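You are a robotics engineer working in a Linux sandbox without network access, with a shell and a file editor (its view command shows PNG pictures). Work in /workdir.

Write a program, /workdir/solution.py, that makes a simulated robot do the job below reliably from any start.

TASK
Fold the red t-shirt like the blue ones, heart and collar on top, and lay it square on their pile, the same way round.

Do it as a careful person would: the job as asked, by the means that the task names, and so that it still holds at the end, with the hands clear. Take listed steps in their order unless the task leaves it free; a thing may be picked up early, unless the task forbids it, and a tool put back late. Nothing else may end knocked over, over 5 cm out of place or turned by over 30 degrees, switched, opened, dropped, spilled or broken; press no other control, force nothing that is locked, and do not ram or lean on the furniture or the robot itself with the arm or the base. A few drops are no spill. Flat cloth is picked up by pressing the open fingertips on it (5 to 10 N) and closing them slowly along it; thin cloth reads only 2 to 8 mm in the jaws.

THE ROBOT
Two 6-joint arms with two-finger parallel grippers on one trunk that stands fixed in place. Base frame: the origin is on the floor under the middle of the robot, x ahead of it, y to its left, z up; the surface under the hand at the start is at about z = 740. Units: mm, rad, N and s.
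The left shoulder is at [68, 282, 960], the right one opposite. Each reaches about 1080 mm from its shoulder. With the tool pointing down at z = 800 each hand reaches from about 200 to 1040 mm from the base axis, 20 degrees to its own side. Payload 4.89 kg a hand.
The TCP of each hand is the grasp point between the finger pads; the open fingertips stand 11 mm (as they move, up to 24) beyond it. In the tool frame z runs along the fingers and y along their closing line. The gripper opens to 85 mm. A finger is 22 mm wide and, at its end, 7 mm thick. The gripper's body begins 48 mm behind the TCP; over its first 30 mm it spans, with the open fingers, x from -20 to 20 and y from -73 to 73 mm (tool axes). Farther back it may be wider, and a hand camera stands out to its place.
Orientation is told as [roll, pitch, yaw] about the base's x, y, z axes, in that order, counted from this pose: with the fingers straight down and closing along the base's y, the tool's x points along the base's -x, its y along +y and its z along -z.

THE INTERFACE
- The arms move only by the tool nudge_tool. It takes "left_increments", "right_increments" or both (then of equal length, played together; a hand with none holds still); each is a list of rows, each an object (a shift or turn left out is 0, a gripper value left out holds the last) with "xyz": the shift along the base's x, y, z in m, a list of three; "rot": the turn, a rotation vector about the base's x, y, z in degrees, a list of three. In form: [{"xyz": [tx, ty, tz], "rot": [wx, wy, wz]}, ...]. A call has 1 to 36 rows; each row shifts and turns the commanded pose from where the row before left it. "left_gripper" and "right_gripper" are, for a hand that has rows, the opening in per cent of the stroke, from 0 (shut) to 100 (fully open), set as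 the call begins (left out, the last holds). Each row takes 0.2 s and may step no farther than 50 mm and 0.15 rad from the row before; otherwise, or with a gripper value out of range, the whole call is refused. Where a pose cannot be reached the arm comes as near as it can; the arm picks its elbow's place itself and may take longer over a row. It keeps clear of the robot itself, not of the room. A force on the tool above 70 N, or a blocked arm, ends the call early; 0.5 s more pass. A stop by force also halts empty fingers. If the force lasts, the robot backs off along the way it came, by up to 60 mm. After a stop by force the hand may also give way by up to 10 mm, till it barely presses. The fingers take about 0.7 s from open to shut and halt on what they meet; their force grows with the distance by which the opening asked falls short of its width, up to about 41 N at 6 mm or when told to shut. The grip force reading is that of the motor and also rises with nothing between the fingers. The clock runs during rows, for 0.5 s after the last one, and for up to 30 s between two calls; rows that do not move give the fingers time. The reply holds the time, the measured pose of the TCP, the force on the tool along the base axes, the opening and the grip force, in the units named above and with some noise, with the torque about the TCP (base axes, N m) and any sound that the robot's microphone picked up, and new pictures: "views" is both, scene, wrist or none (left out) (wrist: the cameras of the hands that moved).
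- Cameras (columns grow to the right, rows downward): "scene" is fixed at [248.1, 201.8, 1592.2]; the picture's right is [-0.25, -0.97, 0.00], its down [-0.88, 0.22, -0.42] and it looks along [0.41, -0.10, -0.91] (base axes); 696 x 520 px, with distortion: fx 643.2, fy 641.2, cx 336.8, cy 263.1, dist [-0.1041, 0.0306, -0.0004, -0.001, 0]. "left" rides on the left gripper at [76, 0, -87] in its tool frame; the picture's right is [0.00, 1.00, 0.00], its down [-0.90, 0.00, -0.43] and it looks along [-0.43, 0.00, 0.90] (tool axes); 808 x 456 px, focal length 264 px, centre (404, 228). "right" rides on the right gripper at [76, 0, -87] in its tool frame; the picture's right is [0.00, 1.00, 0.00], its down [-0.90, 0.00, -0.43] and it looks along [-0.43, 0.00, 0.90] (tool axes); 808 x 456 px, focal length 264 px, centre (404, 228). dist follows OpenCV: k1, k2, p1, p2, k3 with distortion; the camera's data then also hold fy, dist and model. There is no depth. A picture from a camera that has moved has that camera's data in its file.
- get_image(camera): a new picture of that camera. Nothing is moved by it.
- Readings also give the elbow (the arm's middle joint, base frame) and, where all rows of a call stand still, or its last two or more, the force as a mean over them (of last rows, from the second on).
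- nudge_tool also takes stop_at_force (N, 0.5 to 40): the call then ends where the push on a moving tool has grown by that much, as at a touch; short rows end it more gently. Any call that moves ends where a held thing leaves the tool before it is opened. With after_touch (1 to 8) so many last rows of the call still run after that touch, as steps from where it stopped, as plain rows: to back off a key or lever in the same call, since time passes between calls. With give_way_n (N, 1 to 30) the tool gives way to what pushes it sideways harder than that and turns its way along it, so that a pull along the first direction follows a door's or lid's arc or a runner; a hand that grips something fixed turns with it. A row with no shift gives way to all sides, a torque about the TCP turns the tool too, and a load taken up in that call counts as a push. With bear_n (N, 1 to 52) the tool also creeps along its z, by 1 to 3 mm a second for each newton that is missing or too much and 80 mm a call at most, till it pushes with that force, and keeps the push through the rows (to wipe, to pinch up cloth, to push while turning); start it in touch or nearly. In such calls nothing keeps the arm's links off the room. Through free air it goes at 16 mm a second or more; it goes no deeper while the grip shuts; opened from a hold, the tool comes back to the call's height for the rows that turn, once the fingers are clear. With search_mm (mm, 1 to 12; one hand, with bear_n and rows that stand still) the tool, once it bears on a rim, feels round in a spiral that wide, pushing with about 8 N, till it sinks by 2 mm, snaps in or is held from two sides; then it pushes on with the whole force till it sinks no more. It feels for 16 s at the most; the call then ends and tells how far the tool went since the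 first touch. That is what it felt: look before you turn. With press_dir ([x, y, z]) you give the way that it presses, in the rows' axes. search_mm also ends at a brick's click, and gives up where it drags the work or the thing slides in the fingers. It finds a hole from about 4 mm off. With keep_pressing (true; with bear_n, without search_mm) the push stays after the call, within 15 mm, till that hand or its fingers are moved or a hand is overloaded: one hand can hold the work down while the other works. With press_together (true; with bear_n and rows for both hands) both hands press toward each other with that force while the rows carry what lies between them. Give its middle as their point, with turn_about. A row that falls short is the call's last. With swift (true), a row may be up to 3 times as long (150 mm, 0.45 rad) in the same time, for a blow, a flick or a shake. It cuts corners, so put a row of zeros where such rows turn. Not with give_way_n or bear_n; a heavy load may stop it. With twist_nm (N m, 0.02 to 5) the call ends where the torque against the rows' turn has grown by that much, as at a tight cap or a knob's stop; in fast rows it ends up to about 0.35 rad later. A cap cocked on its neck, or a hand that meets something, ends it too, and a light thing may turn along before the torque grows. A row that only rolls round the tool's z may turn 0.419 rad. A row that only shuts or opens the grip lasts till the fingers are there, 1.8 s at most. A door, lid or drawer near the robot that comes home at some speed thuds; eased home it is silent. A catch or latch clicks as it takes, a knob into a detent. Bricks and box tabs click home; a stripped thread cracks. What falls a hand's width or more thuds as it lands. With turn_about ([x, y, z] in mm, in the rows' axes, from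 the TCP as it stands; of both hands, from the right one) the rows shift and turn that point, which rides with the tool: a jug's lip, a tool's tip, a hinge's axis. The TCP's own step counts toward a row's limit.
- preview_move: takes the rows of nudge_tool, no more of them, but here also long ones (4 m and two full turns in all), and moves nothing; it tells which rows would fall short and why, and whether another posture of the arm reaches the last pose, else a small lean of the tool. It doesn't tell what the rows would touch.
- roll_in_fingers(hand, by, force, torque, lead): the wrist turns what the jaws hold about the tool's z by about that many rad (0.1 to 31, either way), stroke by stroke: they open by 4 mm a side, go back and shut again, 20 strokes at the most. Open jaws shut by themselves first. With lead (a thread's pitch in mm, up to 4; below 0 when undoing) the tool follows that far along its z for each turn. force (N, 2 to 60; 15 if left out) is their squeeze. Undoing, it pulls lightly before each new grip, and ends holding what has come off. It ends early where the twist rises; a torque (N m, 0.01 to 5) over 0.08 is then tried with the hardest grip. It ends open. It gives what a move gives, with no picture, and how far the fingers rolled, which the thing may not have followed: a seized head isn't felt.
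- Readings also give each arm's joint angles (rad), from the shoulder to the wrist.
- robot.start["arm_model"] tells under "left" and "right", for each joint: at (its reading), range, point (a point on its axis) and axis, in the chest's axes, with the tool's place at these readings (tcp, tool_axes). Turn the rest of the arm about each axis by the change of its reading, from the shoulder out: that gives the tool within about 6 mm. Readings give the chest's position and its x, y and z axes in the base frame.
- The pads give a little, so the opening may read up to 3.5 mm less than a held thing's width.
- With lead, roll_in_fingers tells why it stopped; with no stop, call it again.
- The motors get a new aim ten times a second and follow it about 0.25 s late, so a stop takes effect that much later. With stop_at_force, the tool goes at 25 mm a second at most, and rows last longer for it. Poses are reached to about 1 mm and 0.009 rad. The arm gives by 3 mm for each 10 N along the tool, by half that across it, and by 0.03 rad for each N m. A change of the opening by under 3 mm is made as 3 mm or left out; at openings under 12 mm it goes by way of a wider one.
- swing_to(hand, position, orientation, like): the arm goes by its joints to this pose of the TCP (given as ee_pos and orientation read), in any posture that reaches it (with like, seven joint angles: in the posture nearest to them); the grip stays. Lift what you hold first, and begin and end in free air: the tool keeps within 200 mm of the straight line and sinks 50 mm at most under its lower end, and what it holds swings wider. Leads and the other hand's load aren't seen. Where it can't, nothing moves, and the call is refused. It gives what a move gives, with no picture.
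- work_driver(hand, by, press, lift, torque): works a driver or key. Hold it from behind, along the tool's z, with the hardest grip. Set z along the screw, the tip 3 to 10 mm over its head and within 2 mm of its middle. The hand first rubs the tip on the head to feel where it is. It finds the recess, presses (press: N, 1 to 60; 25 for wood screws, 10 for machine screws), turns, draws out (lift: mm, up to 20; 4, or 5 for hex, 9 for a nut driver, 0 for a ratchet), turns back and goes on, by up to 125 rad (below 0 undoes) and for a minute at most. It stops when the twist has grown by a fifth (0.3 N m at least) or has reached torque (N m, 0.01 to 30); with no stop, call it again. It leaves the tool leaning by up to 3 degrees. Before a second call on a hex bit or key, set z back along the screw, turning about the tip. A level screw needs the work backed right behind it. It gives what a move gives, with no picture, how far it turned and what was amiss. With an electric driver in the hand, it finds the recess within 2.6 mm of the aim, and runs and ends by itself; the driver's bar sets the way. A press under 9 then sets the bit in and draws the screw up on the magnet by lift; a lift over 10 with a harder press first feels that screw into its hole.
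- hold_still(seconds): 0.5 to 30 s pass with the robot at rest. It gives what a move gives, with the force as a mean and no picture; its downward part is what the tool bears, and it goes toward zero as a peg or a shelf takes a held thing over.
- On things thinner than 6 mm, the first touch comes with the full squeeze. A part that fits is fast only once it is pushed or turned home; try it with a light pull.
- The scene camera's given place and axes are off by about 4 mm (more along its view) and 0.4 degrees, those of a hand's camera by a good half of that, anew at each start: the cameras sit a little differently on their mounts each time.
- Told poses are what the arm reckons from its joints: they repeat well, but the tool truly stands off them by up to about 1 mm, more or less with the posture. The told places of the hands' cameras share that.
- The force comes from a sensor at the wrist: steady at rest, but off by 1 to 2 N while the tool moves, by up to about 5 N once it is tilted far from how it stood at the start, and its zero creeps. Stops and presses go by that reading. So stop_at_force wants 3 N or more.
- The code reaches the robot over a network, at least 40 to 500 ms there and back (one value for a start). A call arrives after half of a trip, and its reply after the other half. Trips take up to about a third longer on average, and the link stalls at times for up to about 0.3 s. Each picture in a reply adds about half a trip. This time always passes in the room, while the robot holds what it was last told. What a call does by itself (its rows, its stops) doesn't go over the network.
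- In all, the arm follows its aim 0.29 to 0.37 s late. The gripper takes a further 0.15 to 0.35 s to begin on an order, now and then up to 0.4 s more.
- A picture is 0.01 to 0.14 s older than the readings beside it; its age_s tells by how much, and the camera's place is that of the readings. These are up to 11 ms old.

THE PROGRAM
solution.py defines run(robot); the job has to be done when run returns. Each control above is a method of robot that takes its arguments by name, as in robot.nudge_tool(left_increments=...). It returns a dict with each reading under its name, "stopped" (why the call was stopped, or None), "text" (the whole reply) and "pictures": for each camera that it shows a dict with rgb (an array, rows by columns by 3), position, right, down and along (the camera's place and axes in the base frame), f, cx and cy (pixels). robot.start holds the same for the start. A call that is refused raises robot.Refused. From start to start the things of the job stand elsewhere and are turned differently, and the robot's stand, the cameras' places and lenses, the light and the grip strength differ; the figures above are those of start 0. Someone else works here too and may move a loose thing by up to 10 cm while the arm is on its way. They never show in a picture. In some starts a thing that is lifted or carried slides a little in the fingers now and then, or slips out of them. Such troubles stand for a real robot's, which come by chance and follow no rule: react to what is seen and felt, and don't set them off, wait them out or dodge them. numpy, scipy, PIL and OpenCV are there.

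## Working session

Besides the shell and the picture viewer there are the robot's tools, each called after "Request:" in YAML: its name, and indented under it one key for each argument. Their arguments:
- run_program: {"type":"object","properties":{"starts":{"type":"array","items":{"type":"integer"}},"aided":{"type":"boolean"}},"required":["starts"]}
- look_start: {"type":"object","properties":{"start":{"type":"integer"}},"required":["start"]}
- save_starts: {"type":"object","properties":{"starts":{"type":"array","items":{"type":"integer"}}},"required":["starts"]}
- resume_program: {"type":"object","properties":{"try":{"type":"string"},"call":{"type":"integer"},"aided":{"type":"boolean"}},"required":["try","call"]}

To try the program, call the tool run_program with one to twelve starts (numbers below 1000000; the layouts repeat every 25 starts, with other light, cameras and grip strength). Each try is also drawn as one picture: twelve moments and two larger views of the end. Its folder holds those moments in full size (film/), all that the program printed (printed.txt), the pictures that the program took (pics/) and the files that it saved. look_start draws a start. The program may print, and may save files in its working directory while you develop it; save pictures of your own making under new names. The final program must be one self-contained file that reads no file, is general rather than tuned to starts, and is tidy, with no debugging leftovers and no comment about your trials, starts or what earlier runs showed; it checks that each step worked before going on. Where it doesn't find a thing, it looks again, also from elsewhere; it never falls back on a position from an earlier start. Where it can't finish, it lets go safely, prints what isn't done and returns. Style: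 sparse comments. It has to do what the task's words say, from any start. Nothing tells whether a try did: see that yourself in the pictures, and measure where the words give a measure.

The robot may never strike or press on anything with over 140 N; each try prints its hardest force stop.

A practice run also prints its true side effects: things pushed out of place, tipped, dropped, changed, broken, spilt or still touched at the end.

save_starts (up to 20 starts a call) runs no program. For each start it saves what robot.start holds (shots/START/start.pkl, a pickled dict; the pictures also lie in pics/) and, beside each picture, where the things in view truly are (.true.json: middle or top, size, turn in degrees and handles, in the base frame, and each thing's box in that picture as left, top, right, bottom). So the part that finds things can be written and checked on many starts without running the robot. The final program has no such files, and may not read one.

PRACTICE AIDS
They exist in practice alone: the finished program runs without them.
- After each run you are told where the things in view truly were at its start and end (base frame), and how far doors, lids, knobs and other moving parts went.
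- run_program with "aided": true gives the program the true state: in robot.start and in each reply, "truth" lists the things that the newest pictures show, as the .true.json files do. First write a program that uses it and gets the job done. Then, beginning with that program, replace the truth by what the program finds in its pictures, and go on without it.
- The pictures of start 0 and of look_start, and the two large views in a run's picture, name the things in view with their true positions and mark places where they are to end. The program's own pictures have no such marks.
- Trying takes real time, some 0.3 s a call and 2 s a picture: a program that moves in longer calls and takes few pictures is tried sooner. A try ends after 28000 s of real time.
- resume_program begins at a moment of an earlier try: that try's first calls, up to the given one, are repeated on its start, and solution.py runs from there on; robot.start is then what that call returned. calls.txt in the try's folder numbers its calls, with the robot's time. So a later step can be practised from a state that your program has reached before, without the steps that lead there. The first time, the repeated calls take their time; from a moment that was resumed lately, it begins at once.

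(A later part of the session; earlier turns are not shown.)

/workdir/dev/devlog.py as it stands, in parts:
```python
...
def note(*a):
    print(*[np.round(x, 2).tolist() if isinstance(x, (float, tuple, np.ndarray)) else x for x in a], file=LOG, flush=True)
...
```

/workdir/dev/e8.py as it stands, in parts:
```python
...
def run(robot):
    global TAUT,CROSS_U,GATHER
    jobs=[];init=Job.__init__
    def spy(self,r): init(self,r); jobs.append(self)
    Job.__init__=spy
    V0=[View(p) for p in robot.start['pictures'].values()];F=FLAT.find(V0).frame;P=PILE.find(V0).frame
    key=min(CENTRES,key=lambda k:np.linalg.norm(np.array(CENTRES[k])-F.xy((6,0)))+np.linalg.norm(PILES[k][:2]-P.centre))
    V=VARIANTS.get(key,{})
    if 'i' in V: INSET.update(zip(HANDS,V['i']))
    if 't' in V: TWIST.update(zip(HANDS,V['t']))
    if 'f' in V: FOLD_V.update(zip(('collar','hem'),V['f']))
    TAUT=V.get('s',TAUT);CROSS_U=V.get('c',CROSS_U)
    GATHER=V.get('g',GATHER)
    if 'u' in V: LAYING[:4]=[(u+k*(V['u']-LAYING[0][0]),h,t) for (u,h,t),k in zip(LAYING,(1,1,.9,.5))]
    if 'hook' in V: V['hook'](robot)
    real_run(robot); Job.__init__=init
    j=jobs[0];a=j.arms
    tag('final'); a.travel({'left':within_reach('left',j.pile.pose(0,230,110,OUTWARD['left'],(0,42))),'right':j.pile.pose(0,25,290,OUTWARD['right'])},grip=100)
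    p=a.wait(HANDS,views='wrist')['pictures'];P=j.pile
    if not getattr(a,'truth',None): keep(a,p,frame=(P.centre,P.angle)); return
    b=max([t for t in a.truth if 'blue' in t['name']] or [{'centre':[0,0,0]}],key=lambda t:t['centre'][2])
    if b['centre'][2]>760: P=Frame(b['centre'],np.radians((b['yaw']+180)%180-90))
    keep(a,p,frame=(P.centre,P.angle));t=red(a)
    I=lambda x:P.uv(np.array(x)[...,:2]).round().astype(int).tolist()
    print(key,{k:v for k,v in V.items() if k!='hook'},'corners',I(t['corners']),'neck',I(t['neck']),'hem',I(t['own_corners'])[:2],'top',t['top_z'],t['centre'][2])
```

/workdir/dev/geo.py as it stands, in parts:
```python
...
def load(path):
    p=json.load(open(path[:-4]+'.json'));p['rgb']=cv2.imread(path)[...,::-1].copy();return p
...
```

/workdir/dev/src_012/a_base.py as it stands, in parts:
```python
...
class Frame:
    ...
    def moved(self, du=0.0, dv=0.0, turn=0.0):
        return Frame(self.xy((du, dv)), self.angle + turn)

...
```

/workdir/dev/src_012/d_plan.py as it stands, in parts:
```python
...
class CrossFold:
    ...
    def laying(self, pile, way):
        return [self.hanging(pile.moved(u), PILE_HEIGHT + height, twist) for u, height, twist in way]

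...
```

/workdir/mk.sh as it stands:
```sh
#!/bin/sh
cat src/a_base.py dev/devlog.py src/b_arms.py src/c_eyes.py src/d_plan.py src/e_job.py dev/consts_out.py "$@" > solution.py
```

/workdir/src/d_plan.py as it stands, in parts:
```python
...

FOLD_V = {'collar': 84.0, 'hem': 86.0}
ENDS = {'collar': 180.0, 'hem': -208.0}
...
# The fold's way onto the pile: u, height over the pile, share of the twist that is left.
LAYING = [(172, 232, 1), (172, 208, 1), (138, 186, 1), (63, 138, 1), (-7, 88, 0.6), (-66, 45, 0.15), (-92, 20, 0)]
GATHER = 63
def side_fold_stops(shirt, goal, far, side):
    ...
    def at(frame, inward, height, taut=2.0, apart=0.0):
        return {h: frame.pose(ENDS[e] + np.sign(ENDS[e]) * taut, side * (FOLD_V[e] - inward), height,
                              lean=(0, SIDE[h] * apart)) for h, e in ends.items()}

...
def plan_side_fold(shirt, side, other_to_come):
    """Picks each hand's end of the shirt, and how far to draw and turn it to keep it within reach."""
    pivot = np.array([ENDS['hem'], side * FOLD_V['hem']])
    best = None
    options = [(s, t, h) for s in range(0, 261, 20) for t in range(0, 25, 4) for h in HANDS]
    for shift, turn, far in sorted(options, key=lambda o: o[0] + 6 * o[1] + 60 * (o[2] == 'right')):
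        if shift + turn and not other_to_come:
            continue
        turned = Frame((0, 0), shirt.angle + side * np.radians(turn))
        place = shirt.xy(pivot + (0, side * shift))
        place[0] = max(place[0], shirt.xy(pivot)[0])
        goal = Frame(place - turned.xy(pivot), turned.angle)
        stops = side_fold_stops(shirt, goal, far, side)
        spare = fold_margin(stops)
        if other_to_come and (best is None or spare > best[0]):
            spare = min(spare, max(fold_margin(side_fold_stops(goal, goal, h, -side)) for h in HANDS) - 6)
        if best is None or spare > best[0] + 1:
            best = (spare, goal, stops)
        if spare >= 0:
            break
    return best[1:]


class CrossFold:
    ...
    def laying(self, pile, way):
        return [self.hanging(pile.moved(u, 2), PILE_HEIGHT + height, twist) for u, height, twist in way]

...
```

View /workdir/view/b.jpg

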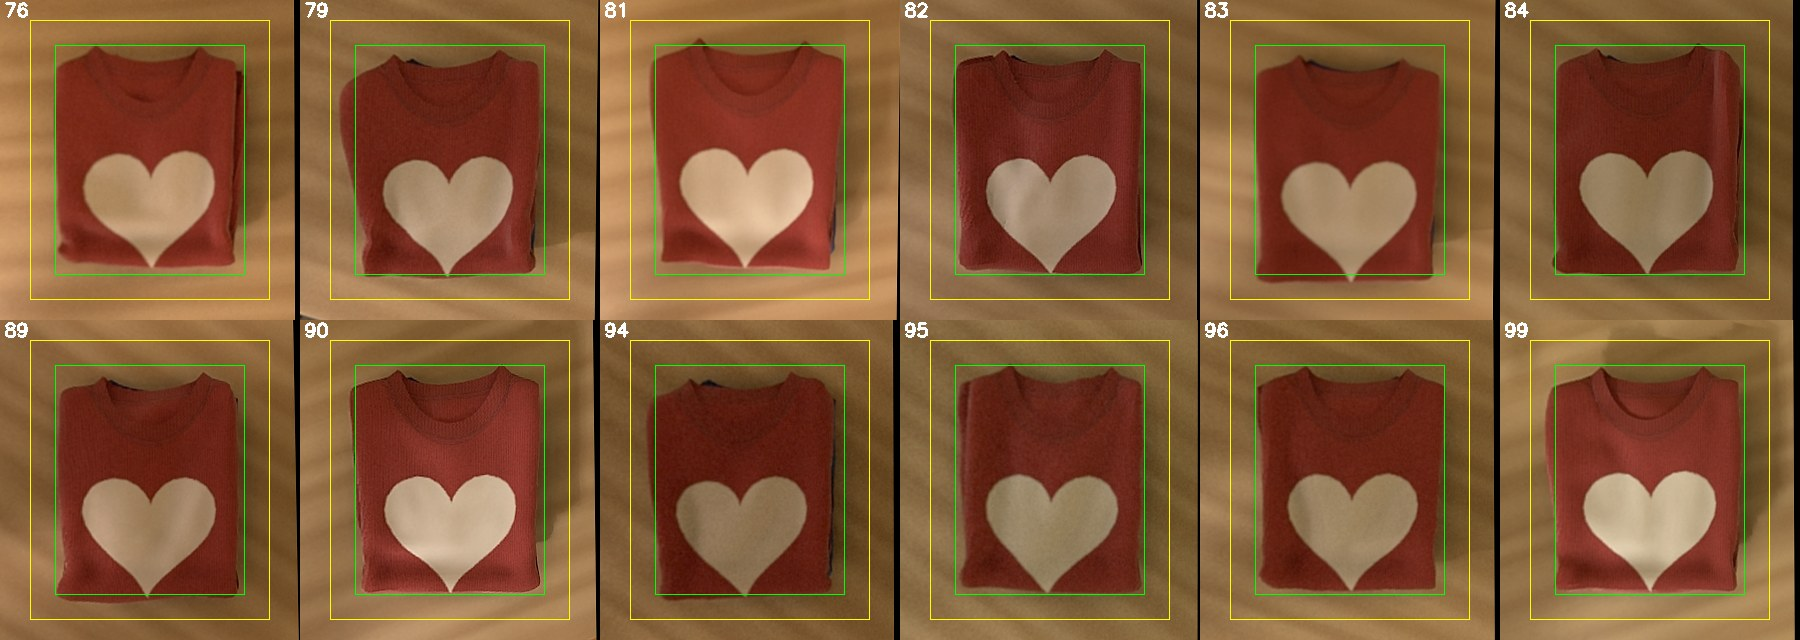

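View /workdir/view/a.jpg

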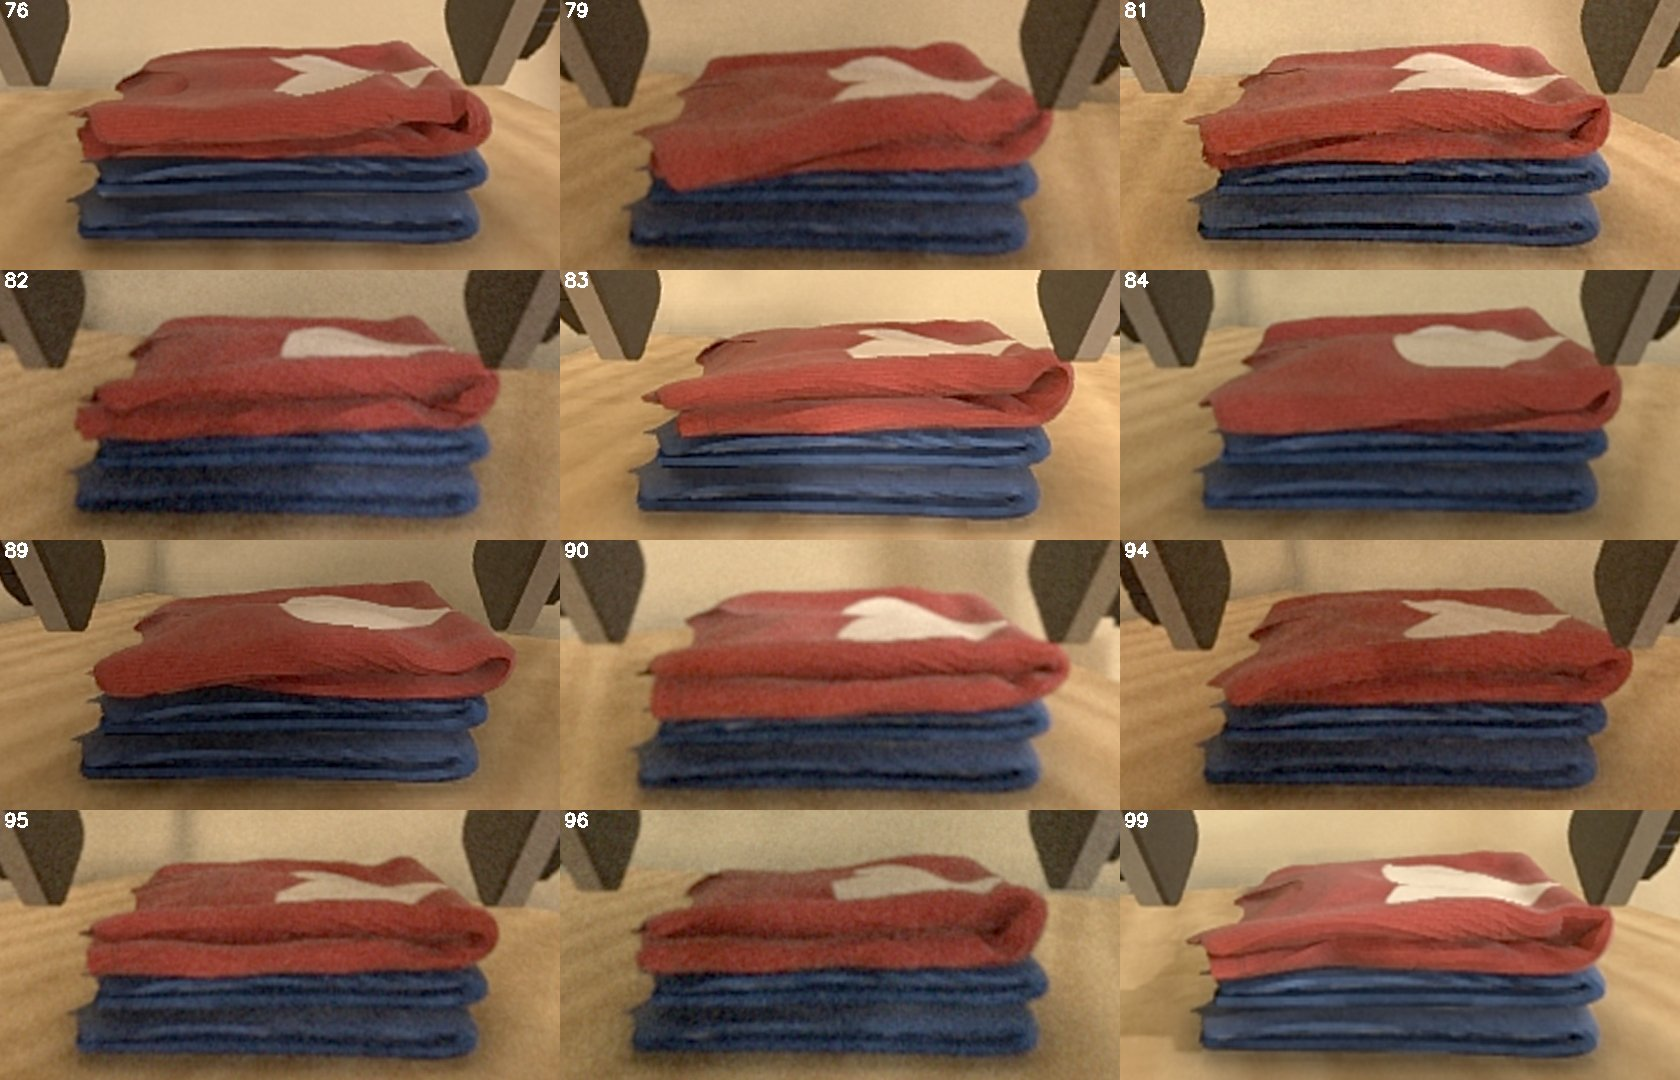

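```bash
cd /workdir && cat dev/strips.py | head -30; ls runs/013_start79 runs/013_start79/film runs/013_start79/pics; cat runs/013_start79/log.txt | cut -c1-140 | tail -32
```

```text
import sys,glob,pickle;sys.path.insert(0,'/workdir/dev')
from geo import ortho
exec(open('src/a_base.py').read()+open('src/c_eyes.py').read())
run=sys.argv[1];name=sys.argv[2] if len(sys.argv)>2 else 'strip';ims=[];res=1.0
for d in sorted(glob.glob(f'runs/{run}_start*'),key=lambda d:int(d.split('start')[1])):
    n=d.split('start')[1]
    try:k=pickle.load(open(sorted(glob.glob(f'{d}/k_{name}*.pkl'))[-1],'rb'))
    except: continue
    P=k['pictures'];F=STRIP.find([View(P[c]) for c in HANDS]).frame
    a,b=[ortho(P[c],F.centre,F.angle,749,250,140,res) for c in HANDS];im=a.copy();im[:,140:]=b[:,140:]
    im=np.clip(255*(im/255.*1.4)**.8,0,255).astype(np.uint8)
    for v in (-83,83): cv2.line(im,(140-v,0),(140-v,500),(0,255,0),1)
    cv2.line(im,(0,250),(20,250),(0,255,0),1)
    t=[t for t in k.get('truth',[]) if t['name'].startswith('red t')]
    if t:
        for i,c in enumerate(F.uv(np.array(t[0]['own_corners'])[:,:2])): cv2.circle(im,(int(140-c[1]),int(250-c[0])),4,(0,255,255) if i in (0,3) else (255,255,0),-1)
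    cv2.putText(im,n,(4,16),0,.6,(255,255,255),2);ims.append(im)
while len(ims)%6: ims.append(ims[0]*0)
cv2.imwrite('view/a.jpg',np.vstack([np.hstack(ims[i:i+6]) for i in range(0,len(ims),6)])[...,::-1],[1,85])
runs/013_start79:
calls.txt
film
film.png
k_end_043.pkl
k_final_045.pkl
k_over_038.pkl
k_pile_026.pkl
k_shirt_002.pkl
k_shirt_013.pkl
k_shirt_024.pkl
k_touch1_005.pkl
k_touch2_016.pkl
k_touch3_029.pkl
log.txt
pics
printed.txt
solution.py

runs/013_start79/film:
00_0s.png
01_5s.png
02_17s.png
03_24s.png
04_38s.png
05_47s.png
06_60s.png
07_68s.png
08_80s.png
09_89s.png
10_104s.png
11_109s.png

runs/013_start79/pics:
000_left.json
000_left.png
000_right.json
000_right.png
000_scene.json
000_scene.png
003_left.json
003_left.png
003_right.json
003_right.png
007_left.json
007_left.png
007_right.json
007_right.png
018_left.json
018_left.png
018_right.json
018_right.png
022_left.json
022_left.png
022_right.json
022_right.png
033_left.json
033_left.png
033_right.json
033_right.png
035_right.json
035_right.png
039_left.json
039_left.png
039_right.json
039_right.png
051_right.json
051_right.png
058_right.json
058_right.png
060_left.json
060_left.png
060_right.json
060_right.png
#21 lift t=54.8/588  | l [835, 32, 777] F1 w18.4 | r [473, -120, 778] F1 w18.8
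#22 lift t=56.4/601  | l [835, 29, 864] F2 w18.4 | r [478, -131, 864] F1 w18.8
#23 shirt t=59.8/604  | l [590, 147, 1024] F1 w38.4 | r [678, -67, 1024] F1 w38.8
#24 shirt t=60.7/608  | l [590, 146, 1023] F1 w38.4 | r [677, -66, 1024] F0 w38.8
state [8, 11] (640, 30) at 22.3 deg [0.88, 1.0, 0.0]
cross {'left': np.float64(90.42563909422054), 'right': np.float64(-87.7959766367849)} {'left': np.float64(23.5), 'right': np.float64(16.0)}
#25 pile t=63.6/611  | l [560, 260, 1004] F1 w38.4 | r [546, -422, 1054] F0 w38.8
#26 pile t=64.5/613  | l [560, 260, 1004] F1 w38.4 | r [546, -422, 1054] F0 w38.8
pile (552, -453) at 16.4 deg [0.98, 1.0, 0.0]
shift [0.0, 0.0]
#27 touch3 t=68.0/617  | l [605, 88, 852] F1 w53.2 | r [650, -20, 852] F1 w53.6
#28 touch3 t=69.5/624  | l [609, 78, 774] F5 w53.2 | r [646, -11, 775] F5 w54.0
#29 touch3 t=70.4/637  | l [609, 78, 774] F5 w53.2 | r [646, -12, 775] F5 w53.6
touch check 7.06 [0.55, 0.95, 192.0]
#30 touch3 t=72.3/663  | l [611, 74, 766] F11 w53.6 | r [647, -14, 766] F7 w54.3
#31 touch3 t=74.0/687  | l [611, 74, 766] F10 w53.6 | r [648, -14, 765] F11 w54.7
#32 touch3 t=80.1/790  | l [611, 74, 769] F9 w6.5 | r [648, -14, 769] F13 w6.5
#33 hang t=81.2/809  | l [609, 78, 793] F12 w6.5 | r [645, -11, 793] F11 w6.1
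#34 hang t=82.9/837  | l [607, 83, 890] F3 w6.5 | r [647, -15, 895] F0 w6.1
#35 hang t=84.8/865  | l [607, 84, 1032] F2 w6.5 | r [649, -18, 1038] F1 w6.1
#36 over t=89.2/924  | l [699, -344, 1033] F2 w6.5 | r [732, -452, 1038] F2 w6.1
#37 over t=90.3/938  | l [700, -344, 1033] F3 w6.5 | r [732, -451, 1038] F2 w6.1
#38 over t=91.2/949  | l [700, -344, 1033] F3 w6.5 | r [732, -451, 1038] F2 w6.1
pile check 4.78 [0.78, 1.0, 0.0]
#39 lay t=96.9/1056  | l [446, -420, 823] F1 w6.5 | r [475, -518, 826] F0 w6.1
#40 lay t=98.5/1079  | l [446, -420, 823] F1 w24.3 | r [475, -518, 826] F1 w23.9
#41 lay t=100.2/1094  | l [422, -369, 936] F2 w24.3 | r [465, -513, 943] F1 w23.9
#42 end t=103.9/1098  | l [560, 260, 1005] F1 w24.3 | r [544, -428, 1053] F0 w23.9
#43 end t=104.8/1100  | l [560, 260, 1004] F2 w24.3 | r [544, -428, 1053] F0 w23.9
packet [-4.7, 3.05] 0.14 [0.85, 1.0, 0.0]
#44 final t=108.0/1104  | l [482, -217, 868] F2 w85.1 | r [544, -428, 1055] F1 w84.7
#45 final t=109.0/1106  | l [482, -217, 868] F2 w85.1 | r [545, -429, 1054] F1 w84.7
```

View /workdir/runs/013_start79/film.png

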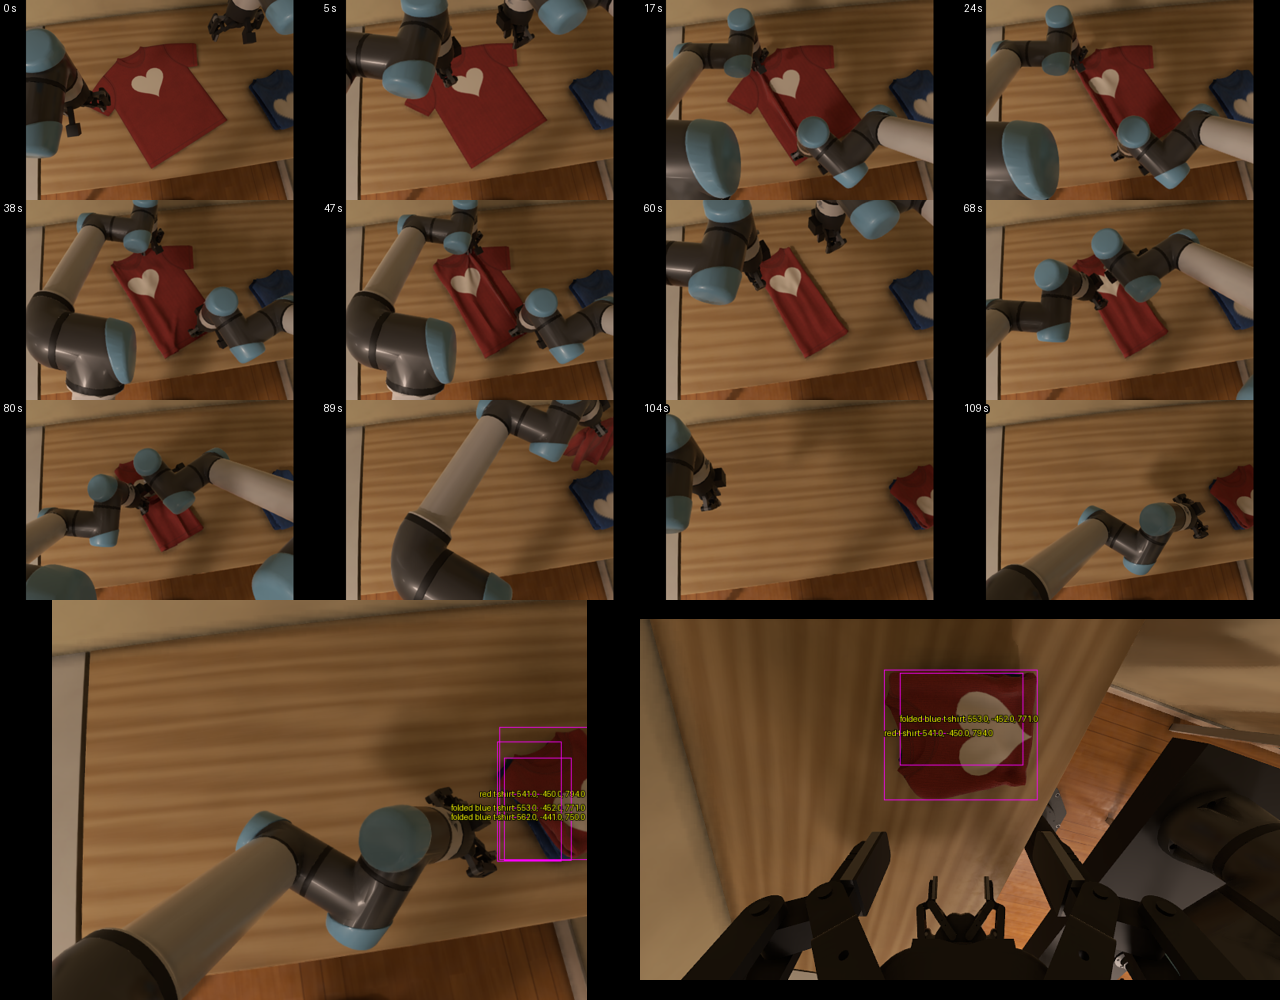

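```bash
cd /workdir && python dev/strips.py 013 shirt && cp view/a.jpg view/b.jpg; python - <<'EOF'
import glob,pickle,numpy as np,cv2
ims=[]
for d in sorted(glob.glob('runs/013_start*'),key=lambda d:int(d.split('start')[1])):
    k=pickle.load(open(sorted(glob.glob(d+'/k_over*.pkl'))[0],'rb'))
    im=k['pictures']['right']['rgb'][60:400,200:640].copy()
    im=np.clip(255*(im/255.*1.4)**.8,0,255).astype(np.uint8)
    cv2.putText(im,d.split('start')[1],(4,16),0,.6,(255,255,255),2);ims.append(im)
cv2.imwrite('view/a.jpg',np.vstack([np.hstack(ims[i:i+4]) for i in range(0,12,4)])[...,::-1],[1,85])
EOF
```

```text
(no output)
```

View /workdir/view/b.jpg

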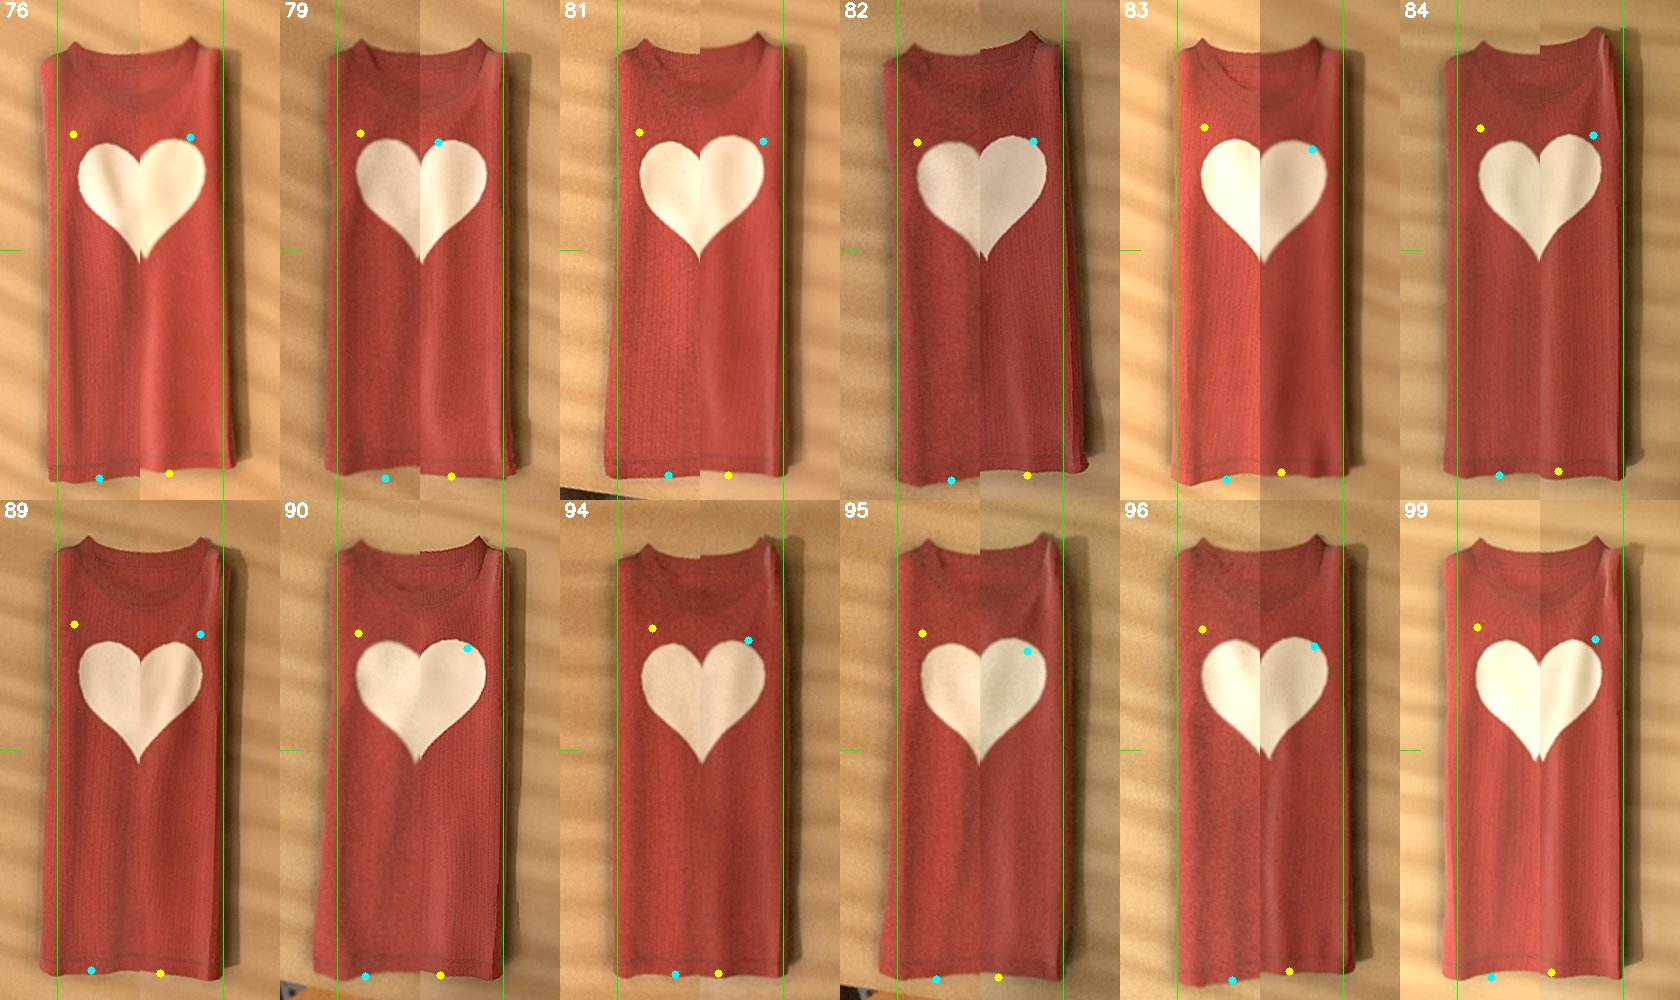

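View /workdir/view/a.jpg

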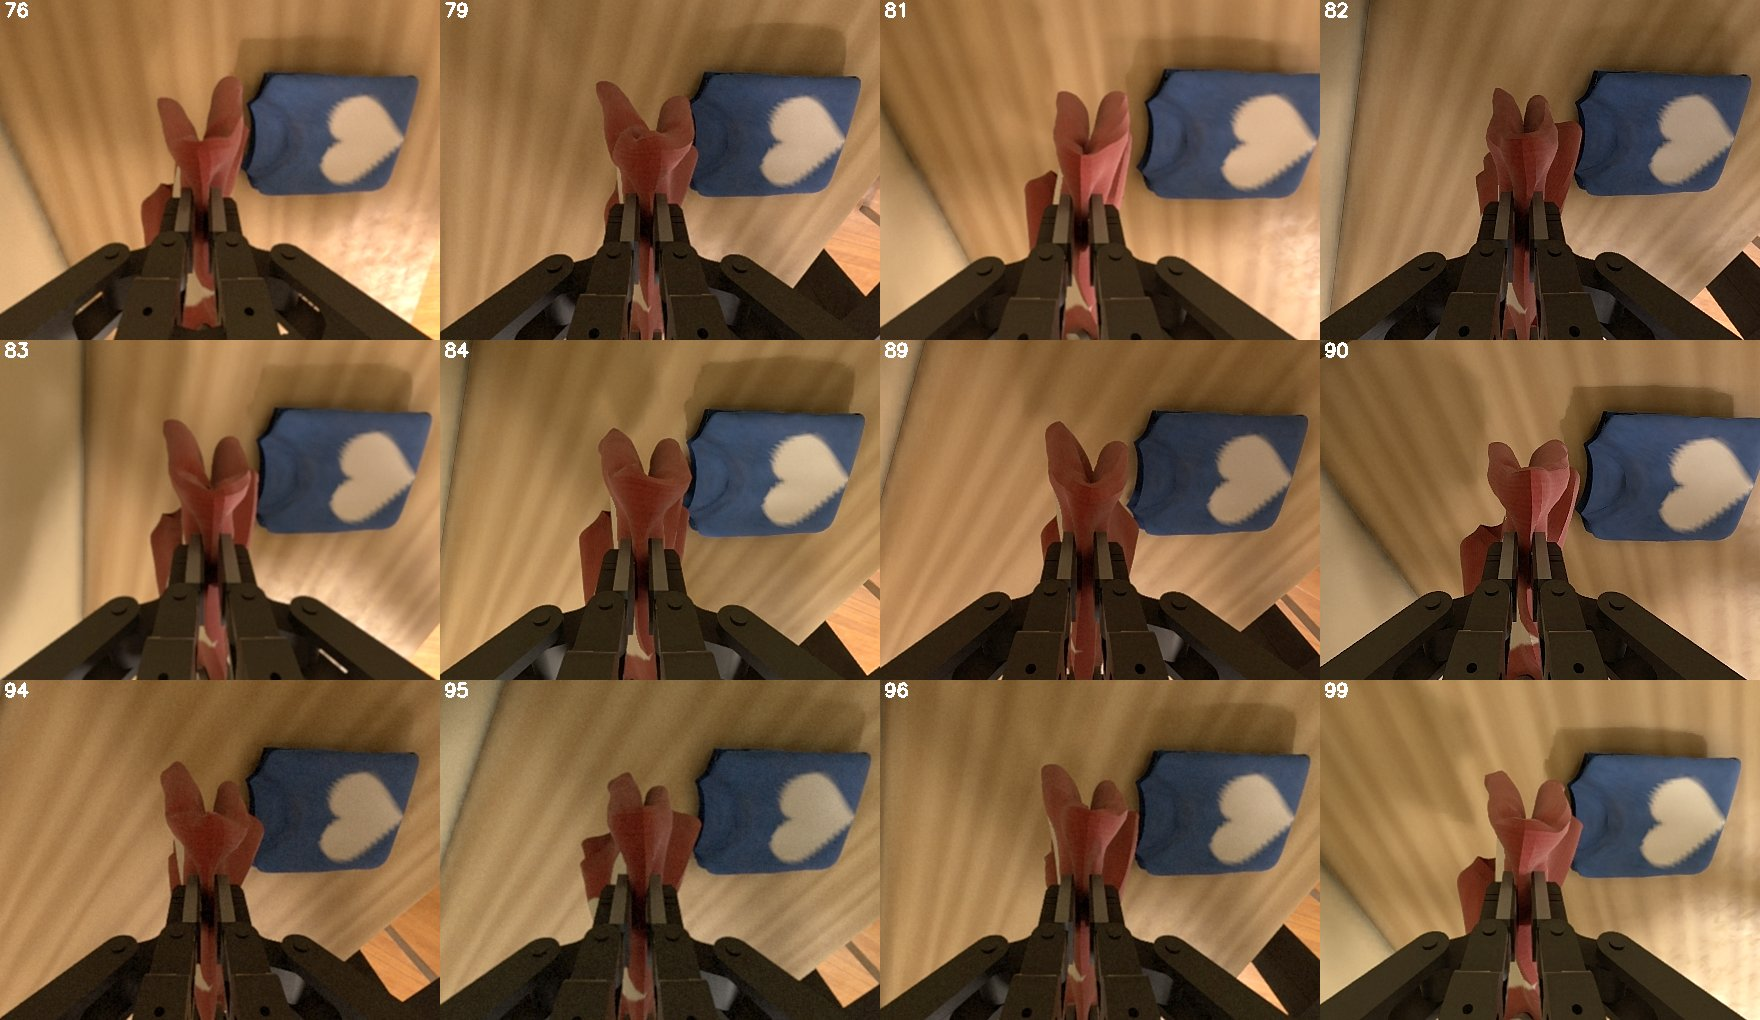

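```bash
cd /workdir && cp -r src dev/src_013 && python - <<'EOF'
p='src/d_plan.py';s=open(p).read()
s=s.replace("FOLD_V = {'collar': 84.0, 'hem': 86.0}","FOLD_V = {1: {'collar': 78.0, 'hem': 82.0}, -1: {'collar': 84.0, 'hem': 86.0}}")
s=s.replace("side * (FOLD_V[e] - inward)","side * (FOLD_V[side][e] - inward)").replace("side * FOLD_V['hem']","side * FOLD_V[side]['hem']")
s=s.replace("(172, 232, 1), (172, 208, 1), (138, 186, 1), (63, 138, 1), (-7, 88, 0.6), (-66, 45, 0.15), (-92, 20, 0)","(170, 232, 1), (170, 208, 1), (136, 186, 1), (62, 138, 1), (-8, 88, 0.6), (-67, 45, 0.15), (-93, 20, 0)")
s=s.replace("pile.moved(u, 2)","pile.moved(u)")
open(p,'w').write(s)
p='dev/e8.py';s=open(p).read()
s=s.replace("FOLD_V.update(zip(('collar','hem'),V['f']))","FOLD_V[1].update(zip(('collar','hem'),V['f'][:2])); FOLD_V[-1].update(zip(('collar','hem'),V['f'][2:]))")
s=s.replace("""    print(key,{k:v for k,v in V.items() if k!='hook'},'corners',I(t['corners']),""","""    C=sorted(I(t['corners']),key=lambda c:(c[0]>0,c[1]))
    note('RESULT',key,{k:v for k,v in V.items() if k!='hook'},'near',C[0],C[1],'far',C[2],C[3],'neck',I(t['neck']),'hem',I(t['own_corners'])[:2],'sleeves',I(t['own_corners'])[2:],'top',t['top_z'])
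    return
    print(key,{k:v for k,v in V.items() if k!='hook'},'corners',I(t['corners']),""")
open(p,'w').write(s)
EOF
grep -n "FOLD_V" src/*.py | cut -c1-160
cat > dev/v14.py <<'EOF'
T=dict(t=(21,16))
VARIANTS={4:{},7:{},15:{},19:{},21:{},3:{},20:T,6:T,2:T,18:T,10:T,16:T}
EOF
./mk.sh dev/e8.py dev/v14.py && V=1 timeout 550 python dev/fake.py 1 4 7 6 10 16 2>&1 | cut -c1-250
```

```text
src/d_plan.py:3:FOLD_V = {1: {'collar': 78.0, 'hem': 82.0}, -1: {'collar': 84.0, 'hem': 86.0}}
src/d_plan.py:20:        return {h: frame.pose(ENDS[e] + np.sign(ENDS[e]) * taut, side * (FOLD_V[side][e] - inward), height,
src/d_plan.py:38:    pivot = np.array([ENDS['hem'], side * FOLD_V[side]['hem']])
1 (739, 205) at 27.4 deg (714, -356) at -8.0 deg {'lift': (-11, 31, 192)} wall -189 lay q6 -95 cam (61, 'push') T 100 cpu 1  {left: (16.0), right: (8.5)} shift [-30.0, 0.0] 
4 (641, 19) at 23.8 deg (553, -452) at 17.0 deg {} wall -114 lay q6 -133 cam (65, 'touch3') T 75 cpu 1  {left: (23.5), right: (16.0)} 
7 (691, 112) at 8.3 deg (684, -352) at 22.0 deg {} wall -135 lay q6 -122 cam (65, 'touch3') T 73 cpu 1  {left: (23.5), right: (16.0)} 
6 (682, 101) at 7.0 deg (658, -320) at -13.0 deg {} wall -190 over q6 87 cam (65, 'touch3') T 73 cpu 1  {left: (23.5), right: (16.0)} 
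10 (644, 22) at 8.1 deg (540, -465) at -10.0 deg {} wall -156 over q6 -105 cam (65, 'touch3') T 75 cpu 1  {left: (23.5), right: (16.0)} 
16 (621, -27) at 4.4 deg (577, -437) at -5.0 deg {} wall -153 over q6 -105 cam (65, 'touch3') T 73 cpu 1  {left: (23.5), right: (16.0)} 
```

Request:
run_program:
  starts: [104,107,115,119,121,103,120,106,102,118,110,116]
  aided: true

```text
start 104: the program ran to its end; ended at 108 s after 45 calls; force stops 0; side effects: none; picture: runs/014_start104/film.png
truly, at the start (base frame, mm): red t-shirt middle [647.0, 22.0, 742.0], its own corners (two of the hem, then the upper outer ends) [[368.0, 81.0, 742.0], [502.0, -224.0, 742.0], [854.0, -163.0, 743.0], [650.0, 299.0, 743.0]], the middle of its top edge [832.0, 104.0, 742.0], 100% lying open; folded blue t-shirt middle [553.0, -452.0, 771.0], turned -73.0 degrees; folded blue t-shirt middle [562.0, -440.0, 750.0], turned -76.0 degrees
truly, at the end (base frame, mm): red t-shirt middle [541.0, -452.0, 795.0], its own corners (two of the hem, then the upper outer ends) [[626.0, -384.0, 787.0], [658.0, -467.0, 789.0], [570.0, -386.0, 802.0], [574.0, -445.0, 803.0]], the middle of its top edge [644.0, -422.0, 787.0], 26% lying open; folded blue t-shirt middle [553.0, -452.0, 771.0], turned -73.0 degrees; folded blue t-shirt middle [562.0, -440.0, 750.0], turned -76.0 degrees
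The shirt is folded and lies on the pile.

start 107: the program ran to its end; ended at 123 s after 45 calls; force stops 0; side effects: none; picture: runs/014_start107/film.png
truly, at the start (base frame, mm): red t-shirt middle [697.0, 113.0, 742.0], its own corners (two of the hem, then the upper outer ends) [[444.0, 244.0, 742.0], [492.0, -85.0, 742.0], [847.0, -120.0, 743.0], [774.0, 379.0, 743.0]], the middle of its top edge [898.0, 142.0, 742.0], 100% lying open; folded blue t-shirt middle [684.0, -352.0, 771.0], turned -68.0 degrees; folded blue t-shirt middle [692.0, -344.0, 750.0], turned -70.0 degrees
truly, at the end (base frame, mm): red t-shirt middle [665.0, -358.0, 795.0], its own corners (two of the hem, then the upper outer ends) [[752.0, -310.0, 792.0], [776.0, -357.0, 791.0], [672.0, -290.0, 800.0], [667.0, -314.0, 803.0]], the middle of its top edge [771.0, -315.0, 784.0], 27% lying open; folded blue t-shirt middle [684.0, -352.0, 771.0], turned -68.0 degrees; folded blue t-shirt middle [692.0, -344.0, 750.0], turned -70.0 degrees
The shirt is folded and lies on the pile.

start 115: the program ran to its end; ended at 111 s after 45 calls; force stops 0; side effects: none; picture: runs/014_start115/film.png
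truly, at the start (base frame, mm): red t-shirt middle [591.0, -20.0, 742.0], its own corners (two of the hem, then the upper outer ends) [[335.0, 105.0, 742.0], [391.0, -223.0, 742.0], [747.0, -249.0, 743.0], [662.0, 248.0, 743.0]], the middle of its top edge [791.0, 14.0, 742.0], 100% lying open; folded blue t-shirt middle [562.0, -406.0, 771.0], turned -113.0 degrees; folded blue t-shirt middle [571.0, -402.0, 750.0], turned -115.0 degrees
truly, at the end (base frame, mm): red t-shirt middle [551.0, -397.0, 795.0], its own corners (two of the hem, then the upper outer ends) [[661.0, -402.0, 789.0], [632.0, -457.0, 797.0], [619.0, -358.0, 799.0], [587.0, -425.0, 793.0]], the middle of its top edge [657.0, -431.0, 790.0], 26% lying open; folded blue t-shirt middle [562.0, -406.0, 771.0], turned -113.0 degrees; folded blue t-shirt middle [571.0, -402.0, 750.0], turned -115.0 degrees
The shirt is folded and lies on the pile.

start 119: the program ran to its end; ended at 110 s after 45 calls; force stops 0; side effects: none; picture: runs/014_start119/film.png
truly, at the start (base frame, mm): red t-shirt middle [690.0, 20.0, 742.0], its own corners (two of the hem, then the upper outer ends) [[462.0, 191.0, 742.0], [455.0, -142.0, 742.0], [800.0, -235.0, 743.0], [810.0, 270.0, 743.0]], the middle of its top edge [893.0, 16.0, 742.0], 100% lying open; folded blue t-shirt middle [655.0, -389.0, 771.0], turned -57.0 degrees; folded blue t-shirt middle [660.0, -384.0, 750.0], turned -60.0 degrees
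truly, at the end (base frame, mm): red t-shirt middle [641.0, -398.0, 797.0], its own corners (two of the hem, then the upper outer ends) [[700.0, -332.0, 789.0], [747.0, -372.0, 789.0], [649.0, -337.0, 809.0], [672.0, -384.0, 807.0]], the middle of its top edge [731.0, -345.0, 783.0], 27% lying open; folded blue t-shirt middle [655.0, -389.0, 771.0], turned -57.0 degrees; folded blue t-shirt middle [660.0, -384.0, 750.0], turned -60.0 degrees
The shirt is folded and lies on the pile.

start 121: the program ran to its end; ended at 106 s after 46 calls; force stops 0; side effects: none; picture: runs/014_start121/film.png
truly, at the start (base frame, mm): red t-shirt middle [685.0, 58.0, 742.0], its own corners (two of the hem, then the upper outer ends) [[419.0, 161.0, 742.0], [502.0, -161.0, 742.0], [859.0, -158.0, 743.0], [733.0, 330.0, 743.0]], the middle of its top edge [881.0, 108.0, 742.0], 100% lying open; folded blue t-shirt middle [627.0, -393.0, 771.0], turned -71.0 degrees; folded blue t-shirt middle [636.0, -383.0, 750.0], turned -73.0 degrees
truly, at the end (base frame, mm): red t-shirt middle [618.0, -399.0, 796.0], its own corners (two of the hem, then the upper outer ends) [[701.0, -329.0, 786.0], [722.0, -397.0, 793.0], [639.0, -336.0, 801.0], [649.0, -389.0, 807.0]], the middle of its top edge [723.0, -371.0, 784.0], 27% lying open; folded blue t-shirt middle [627.0, -393.0, 771.0], turned -71.0 degrees; folded blue t-shirt middle [636.0, -383.0, 750.0], turned -73.0 degrees
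The shirt is folded and lies on the pile.

start 103: the program ran to its end; ended at 103 s after 45 calls; force stops 0; side effects: none; picture: runs/014_start103/film.png
truly, at the start (base frame, mm): red t-shirt middle [624.0, -9.0, 742.0], its own corners (two of the hem, then the upper outer ends) [[395.0, 162.0, 742.0], [390.0, -171.0, 742.0], [735.0, -263.0, 743.0], [743.0, 241.0, 743.0]], the middle of its top edge [827.0, -12.0, 742.0], 100% lying open; folded blue t-shirt middle [557.0, -456.0, 771.0], turned -99.0 degrees; folded blue t-shirt middle [567.0, -459.0, 750.0], turned -101.0 degrees
truly, at the end (base frame, mm): red t-shirt middle [540.0, -450.0, 795.0], its own corners (two of the hem, then the upper outer ends) [[643.0, -438.0, 792.0], [634.0, -495.0, 790.0], [589.0, -398.0, 804.0], [591.0, -487.0, 795.0]], the middle of its top edge [648.0, -471.0, 788.0], 26% lying open; folded blue t-shirt middle [557.0, -456.0, 771.0], turned -99.0 degrees; folded blue t-shirt middle [567.0, -459.0, 750.0], turned -101.0 degrees
The shirt is folded and lies on the pile.

start 120: the program ran to its end; ended at 104 s after 45 calls; force stops 0; side effects: none; picture: runs/014_start120/film.png
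truly, at the start (base frame, mm): red t-shirt middle [588.0, -11.0, 742.0], its own corners (two of the hem, then the upper outer ends) [[336.0, 122.0, 742.0], [382.0, -208.0, 742.0], [736.0, -245.0, 743.0], [667.0, 255.0, 743.0]], the middle of its top edge [789.0, 17.0, 742.0], 100% lying open; folded blue t-shirt middle [659.0, -402.0, 771.0], turned -57.0 degrees; folded blue t-shirt middle [664.0, -397.0, 750.0], turned -60.0 degrees
truly, at the end (base frame, mm): red t-shirt middle [647.0, -411.0, 796.0], its own corners (two of the hem, then the upper outer ends) [[723.0, -346.0, 787.0], [761.0, -399.0, 789.0], [650.0, -347.0, 802.0], [660.0, -412.0, 806.0]], the middle of its top edge [737.0, -351.0, 783.0], 27% lying open; folded blue t-shirt middle [659.0, -402.0, 771.0], turned -57.0 degrees; folded blue t-shirt middle [664.0, -397.0, 750.0], turned -60.0 degrees
The shirt is folded and lies on the pile.

start 106: the program ran to its end; ended at 112 s after 45 calls; force stops 0; side effects: none; picture: runs/014_start106/film.png
truly, at the start (base frame, mm): red t-shirt middle [688.0, 82.0, 742.0], its own corners (two of the hem, then the upper outer ends) [[438.0, 219.0, 742.0], [479.0, -112.0, 742.0], [833.0, -155.0, 743.0], [771.0, 346.0, 743.0]], the middle of its top edge [889.0, 106.0, 742.0], 100% lying open; folded blue t-shirt middle [658.0, -320.0, 771.0], turned -103.0 degrees; folded blue t-shirt middle [668.0, -321.0, 750.0], turned -106.0 degrees
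truly, at the end (base frame, mm): red t-shirt middle [645.0, -312.0, 796.0], its own corners (two of the hem, then the upper outer ends) [[771.0, -294.0, 790.0], [708.0, -348.0, 798.0], [691.0, -255.0, 800.0], [663.0, -361.0, 791.0]], the middle of its top edge [747.0, -342.0, 785.0], 25% lying open; folded blue t-shirt middle [658.0, -320.0, 771.0], turned -103.0 degrees; folded blue t-shirt middle [668.0, -321.0, 750.0], turned -106.0 degrees
The shirt is folded and lies on the pile.

start 102: the program ran to its end; ended at 156 s after 54 calls; force stops 0; side effects: none; picture: runs/014_start102/film.png
truly, at the start (base frame, mm): red t-shirt middle [596.0, 158.0, 742.0], its own corners (two of the hem, then the upper outer ends) [[339.0, 281.0, 742.0], [398.0, -47.0, 742.0], [754.0, -70.0, 743.0], [664.0, 427.0, 743.0]], the middle of its top edge [796.0, 194.0, 742.0], 100% lying open; folded blue t-shirt middle [579.0, -353.0, 771.0], turned -63.0 degrees; folded blue t-shirt middle [586.0, -348.0, 750.0], turned -65.0 degrees
truly, at the end (base frame, mm): red t-shirt middle [566.0, -357.0, 796.0], its own corners (two of the hem, then the upper outer ends) [[646.0, -282.0, 786.0], [645.0, -338.0, 795.0], [561.0, -286.0, 801.0], [634.0, -377.0, 796.0]], the middle of its top edge [659.0, -309.0, 783.0], 26% lying open; folded blue t-shirt middle [579.0, -353.0, 771.0], turned -63.0 degrees; folded blue t-shirt middle [586.0, -348.0, 750.0], turned -65.0 degrees
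Starting this fold again: the shirt has been moved
The shirt is folded and lies on the pile.

start 118: the program ran to its end; ended at 112 s after 45 calls; force stops 0; side effects: none; picture: runs/014_start118/film.png
truly, at the start (base frame, mm): red t-shirt middle [597.0, 115.0, 742.0], its own corners (two of the hem, then the upper outer ends) [[345.0, 249.0, 742.0], [390.0, -81.0, 742.0], [744.0, -120.0, 743.0], [677.0, 380.0, 743.0]], the middle of its top edge [798.0, 142.0, 742.0], 100% lying open; folded blue t-shirt middle [491.0, -332.0, 771.0], turned -85.0 degrees; folded blue t-shirt middle [503.0, -324.0, 750.0], turned -87.0 degrees
truly, at the end (base frame, mm): red t-shirt middle [479.0, -332.0, 797.0], its own corners (two of the hem, then the upper outer ends) [[562.0, -302.0, 788.0], [582.0, -375.0, 786.0], [532.0, -302.0, 812.0], [520.0, -327.0, 792.0]], the middle of its top edge [582.0, -330.0, 783.0], 27% lying open; folded blue t-shirt middle [491.0, -332.0, 771.0], turned -85.0 degrees; folded blue t-shirt middle [503.0, -324.0, 750.0], turned -87.0 degrees
The shirt is folded and lies on the pile.

start 110: the program ran to its end; ended at 121 s after 45 calls; force stops 0; side effects: none; picture: runs/014_start110/film.png
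truly, at the start (base frame, mm): red t-shirt middle [651.0, 3.0, 742.0], its own corners (two of the hem, then the upper outer ends) [[398.0, 135.0, 742.0], [445.0, -194.0, 742.0], [800.0, -230.0, 743.0], [729.0, 269.0, 743.0]], the middle of its top edge [852.0, 32.0, 742.0], 100% lying open; folded blue t-shirt middle [540.0, -465.0, 771.0], turned -100.0 degrees; folded blue t-shirt middle [550.0, -468.0, 750.0], turned -103.0 degrees
truly, at the end (base frame, mm): red t-shirt middle [529.0, -460.0, 795.0], its own corners (two of the hem, then the upper outer ends) [[633.0, -450.0, 787.0], [626.0, -521.0, 788.0], [568.0, -417.0, 800.0], [557.0, -420.0, 803.0]], the middle of its top edge [639.0, -485.0, 783.0], 27% lying open; folded blue t-shirt middle [540.0, -465.0, 771.0], turned -100.0 degrees; folded blue t-shirt middle [550.0, -468.0, 750.0], turned -103.0 degrees
The shirt is folded and lies on the pile.

start 116: the program ran to its end; ended at 120 s after 45 calls; force stops 0; side effects: none; picture: runs/014_start116/film.png
truly, at the start (base frame, mm): red t-shirt middle [628.0, -27.0, 742.0], its own corners (two of the hem, then the upper outer ends) [[384.0, 122.0, 742.0], [410.0, -210.0, 742.0], [762.0, -269.0, 743.0], [723.0, 234.0, 743.0]], the middle of its top edge [830.0, -11.0, 742.0], 100% lying open; folded blue t-shirt middle [577.0, -437.0, 771.0], turned -95.0 degrees; folded blue t-shirt middle [587.0, -438.0, 750.0], turned -98.0 degrees
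truly, at the end (base frame, mm): red t-shirt middle [561.0, -431.0, 797.0], its own corners (two of the hem, then the upper outer ends) [[666.0, -415.0, 784.0], [659.0, -464.0, 792.0], [599.0, -372.0, 807.0], [591.0, -429.0, 805.0]], the middle of its top edge [671.0, -441.0, 783.0], 26% lying open; folded blue t-shirt middle [577.0, -437.0, 771.0], turned -95.0 degrees; folded blue t-shirt middle [587.0, -438.0, 750.0], turned -98.0 degrees
The shirt is folded and lies on the pile.
```

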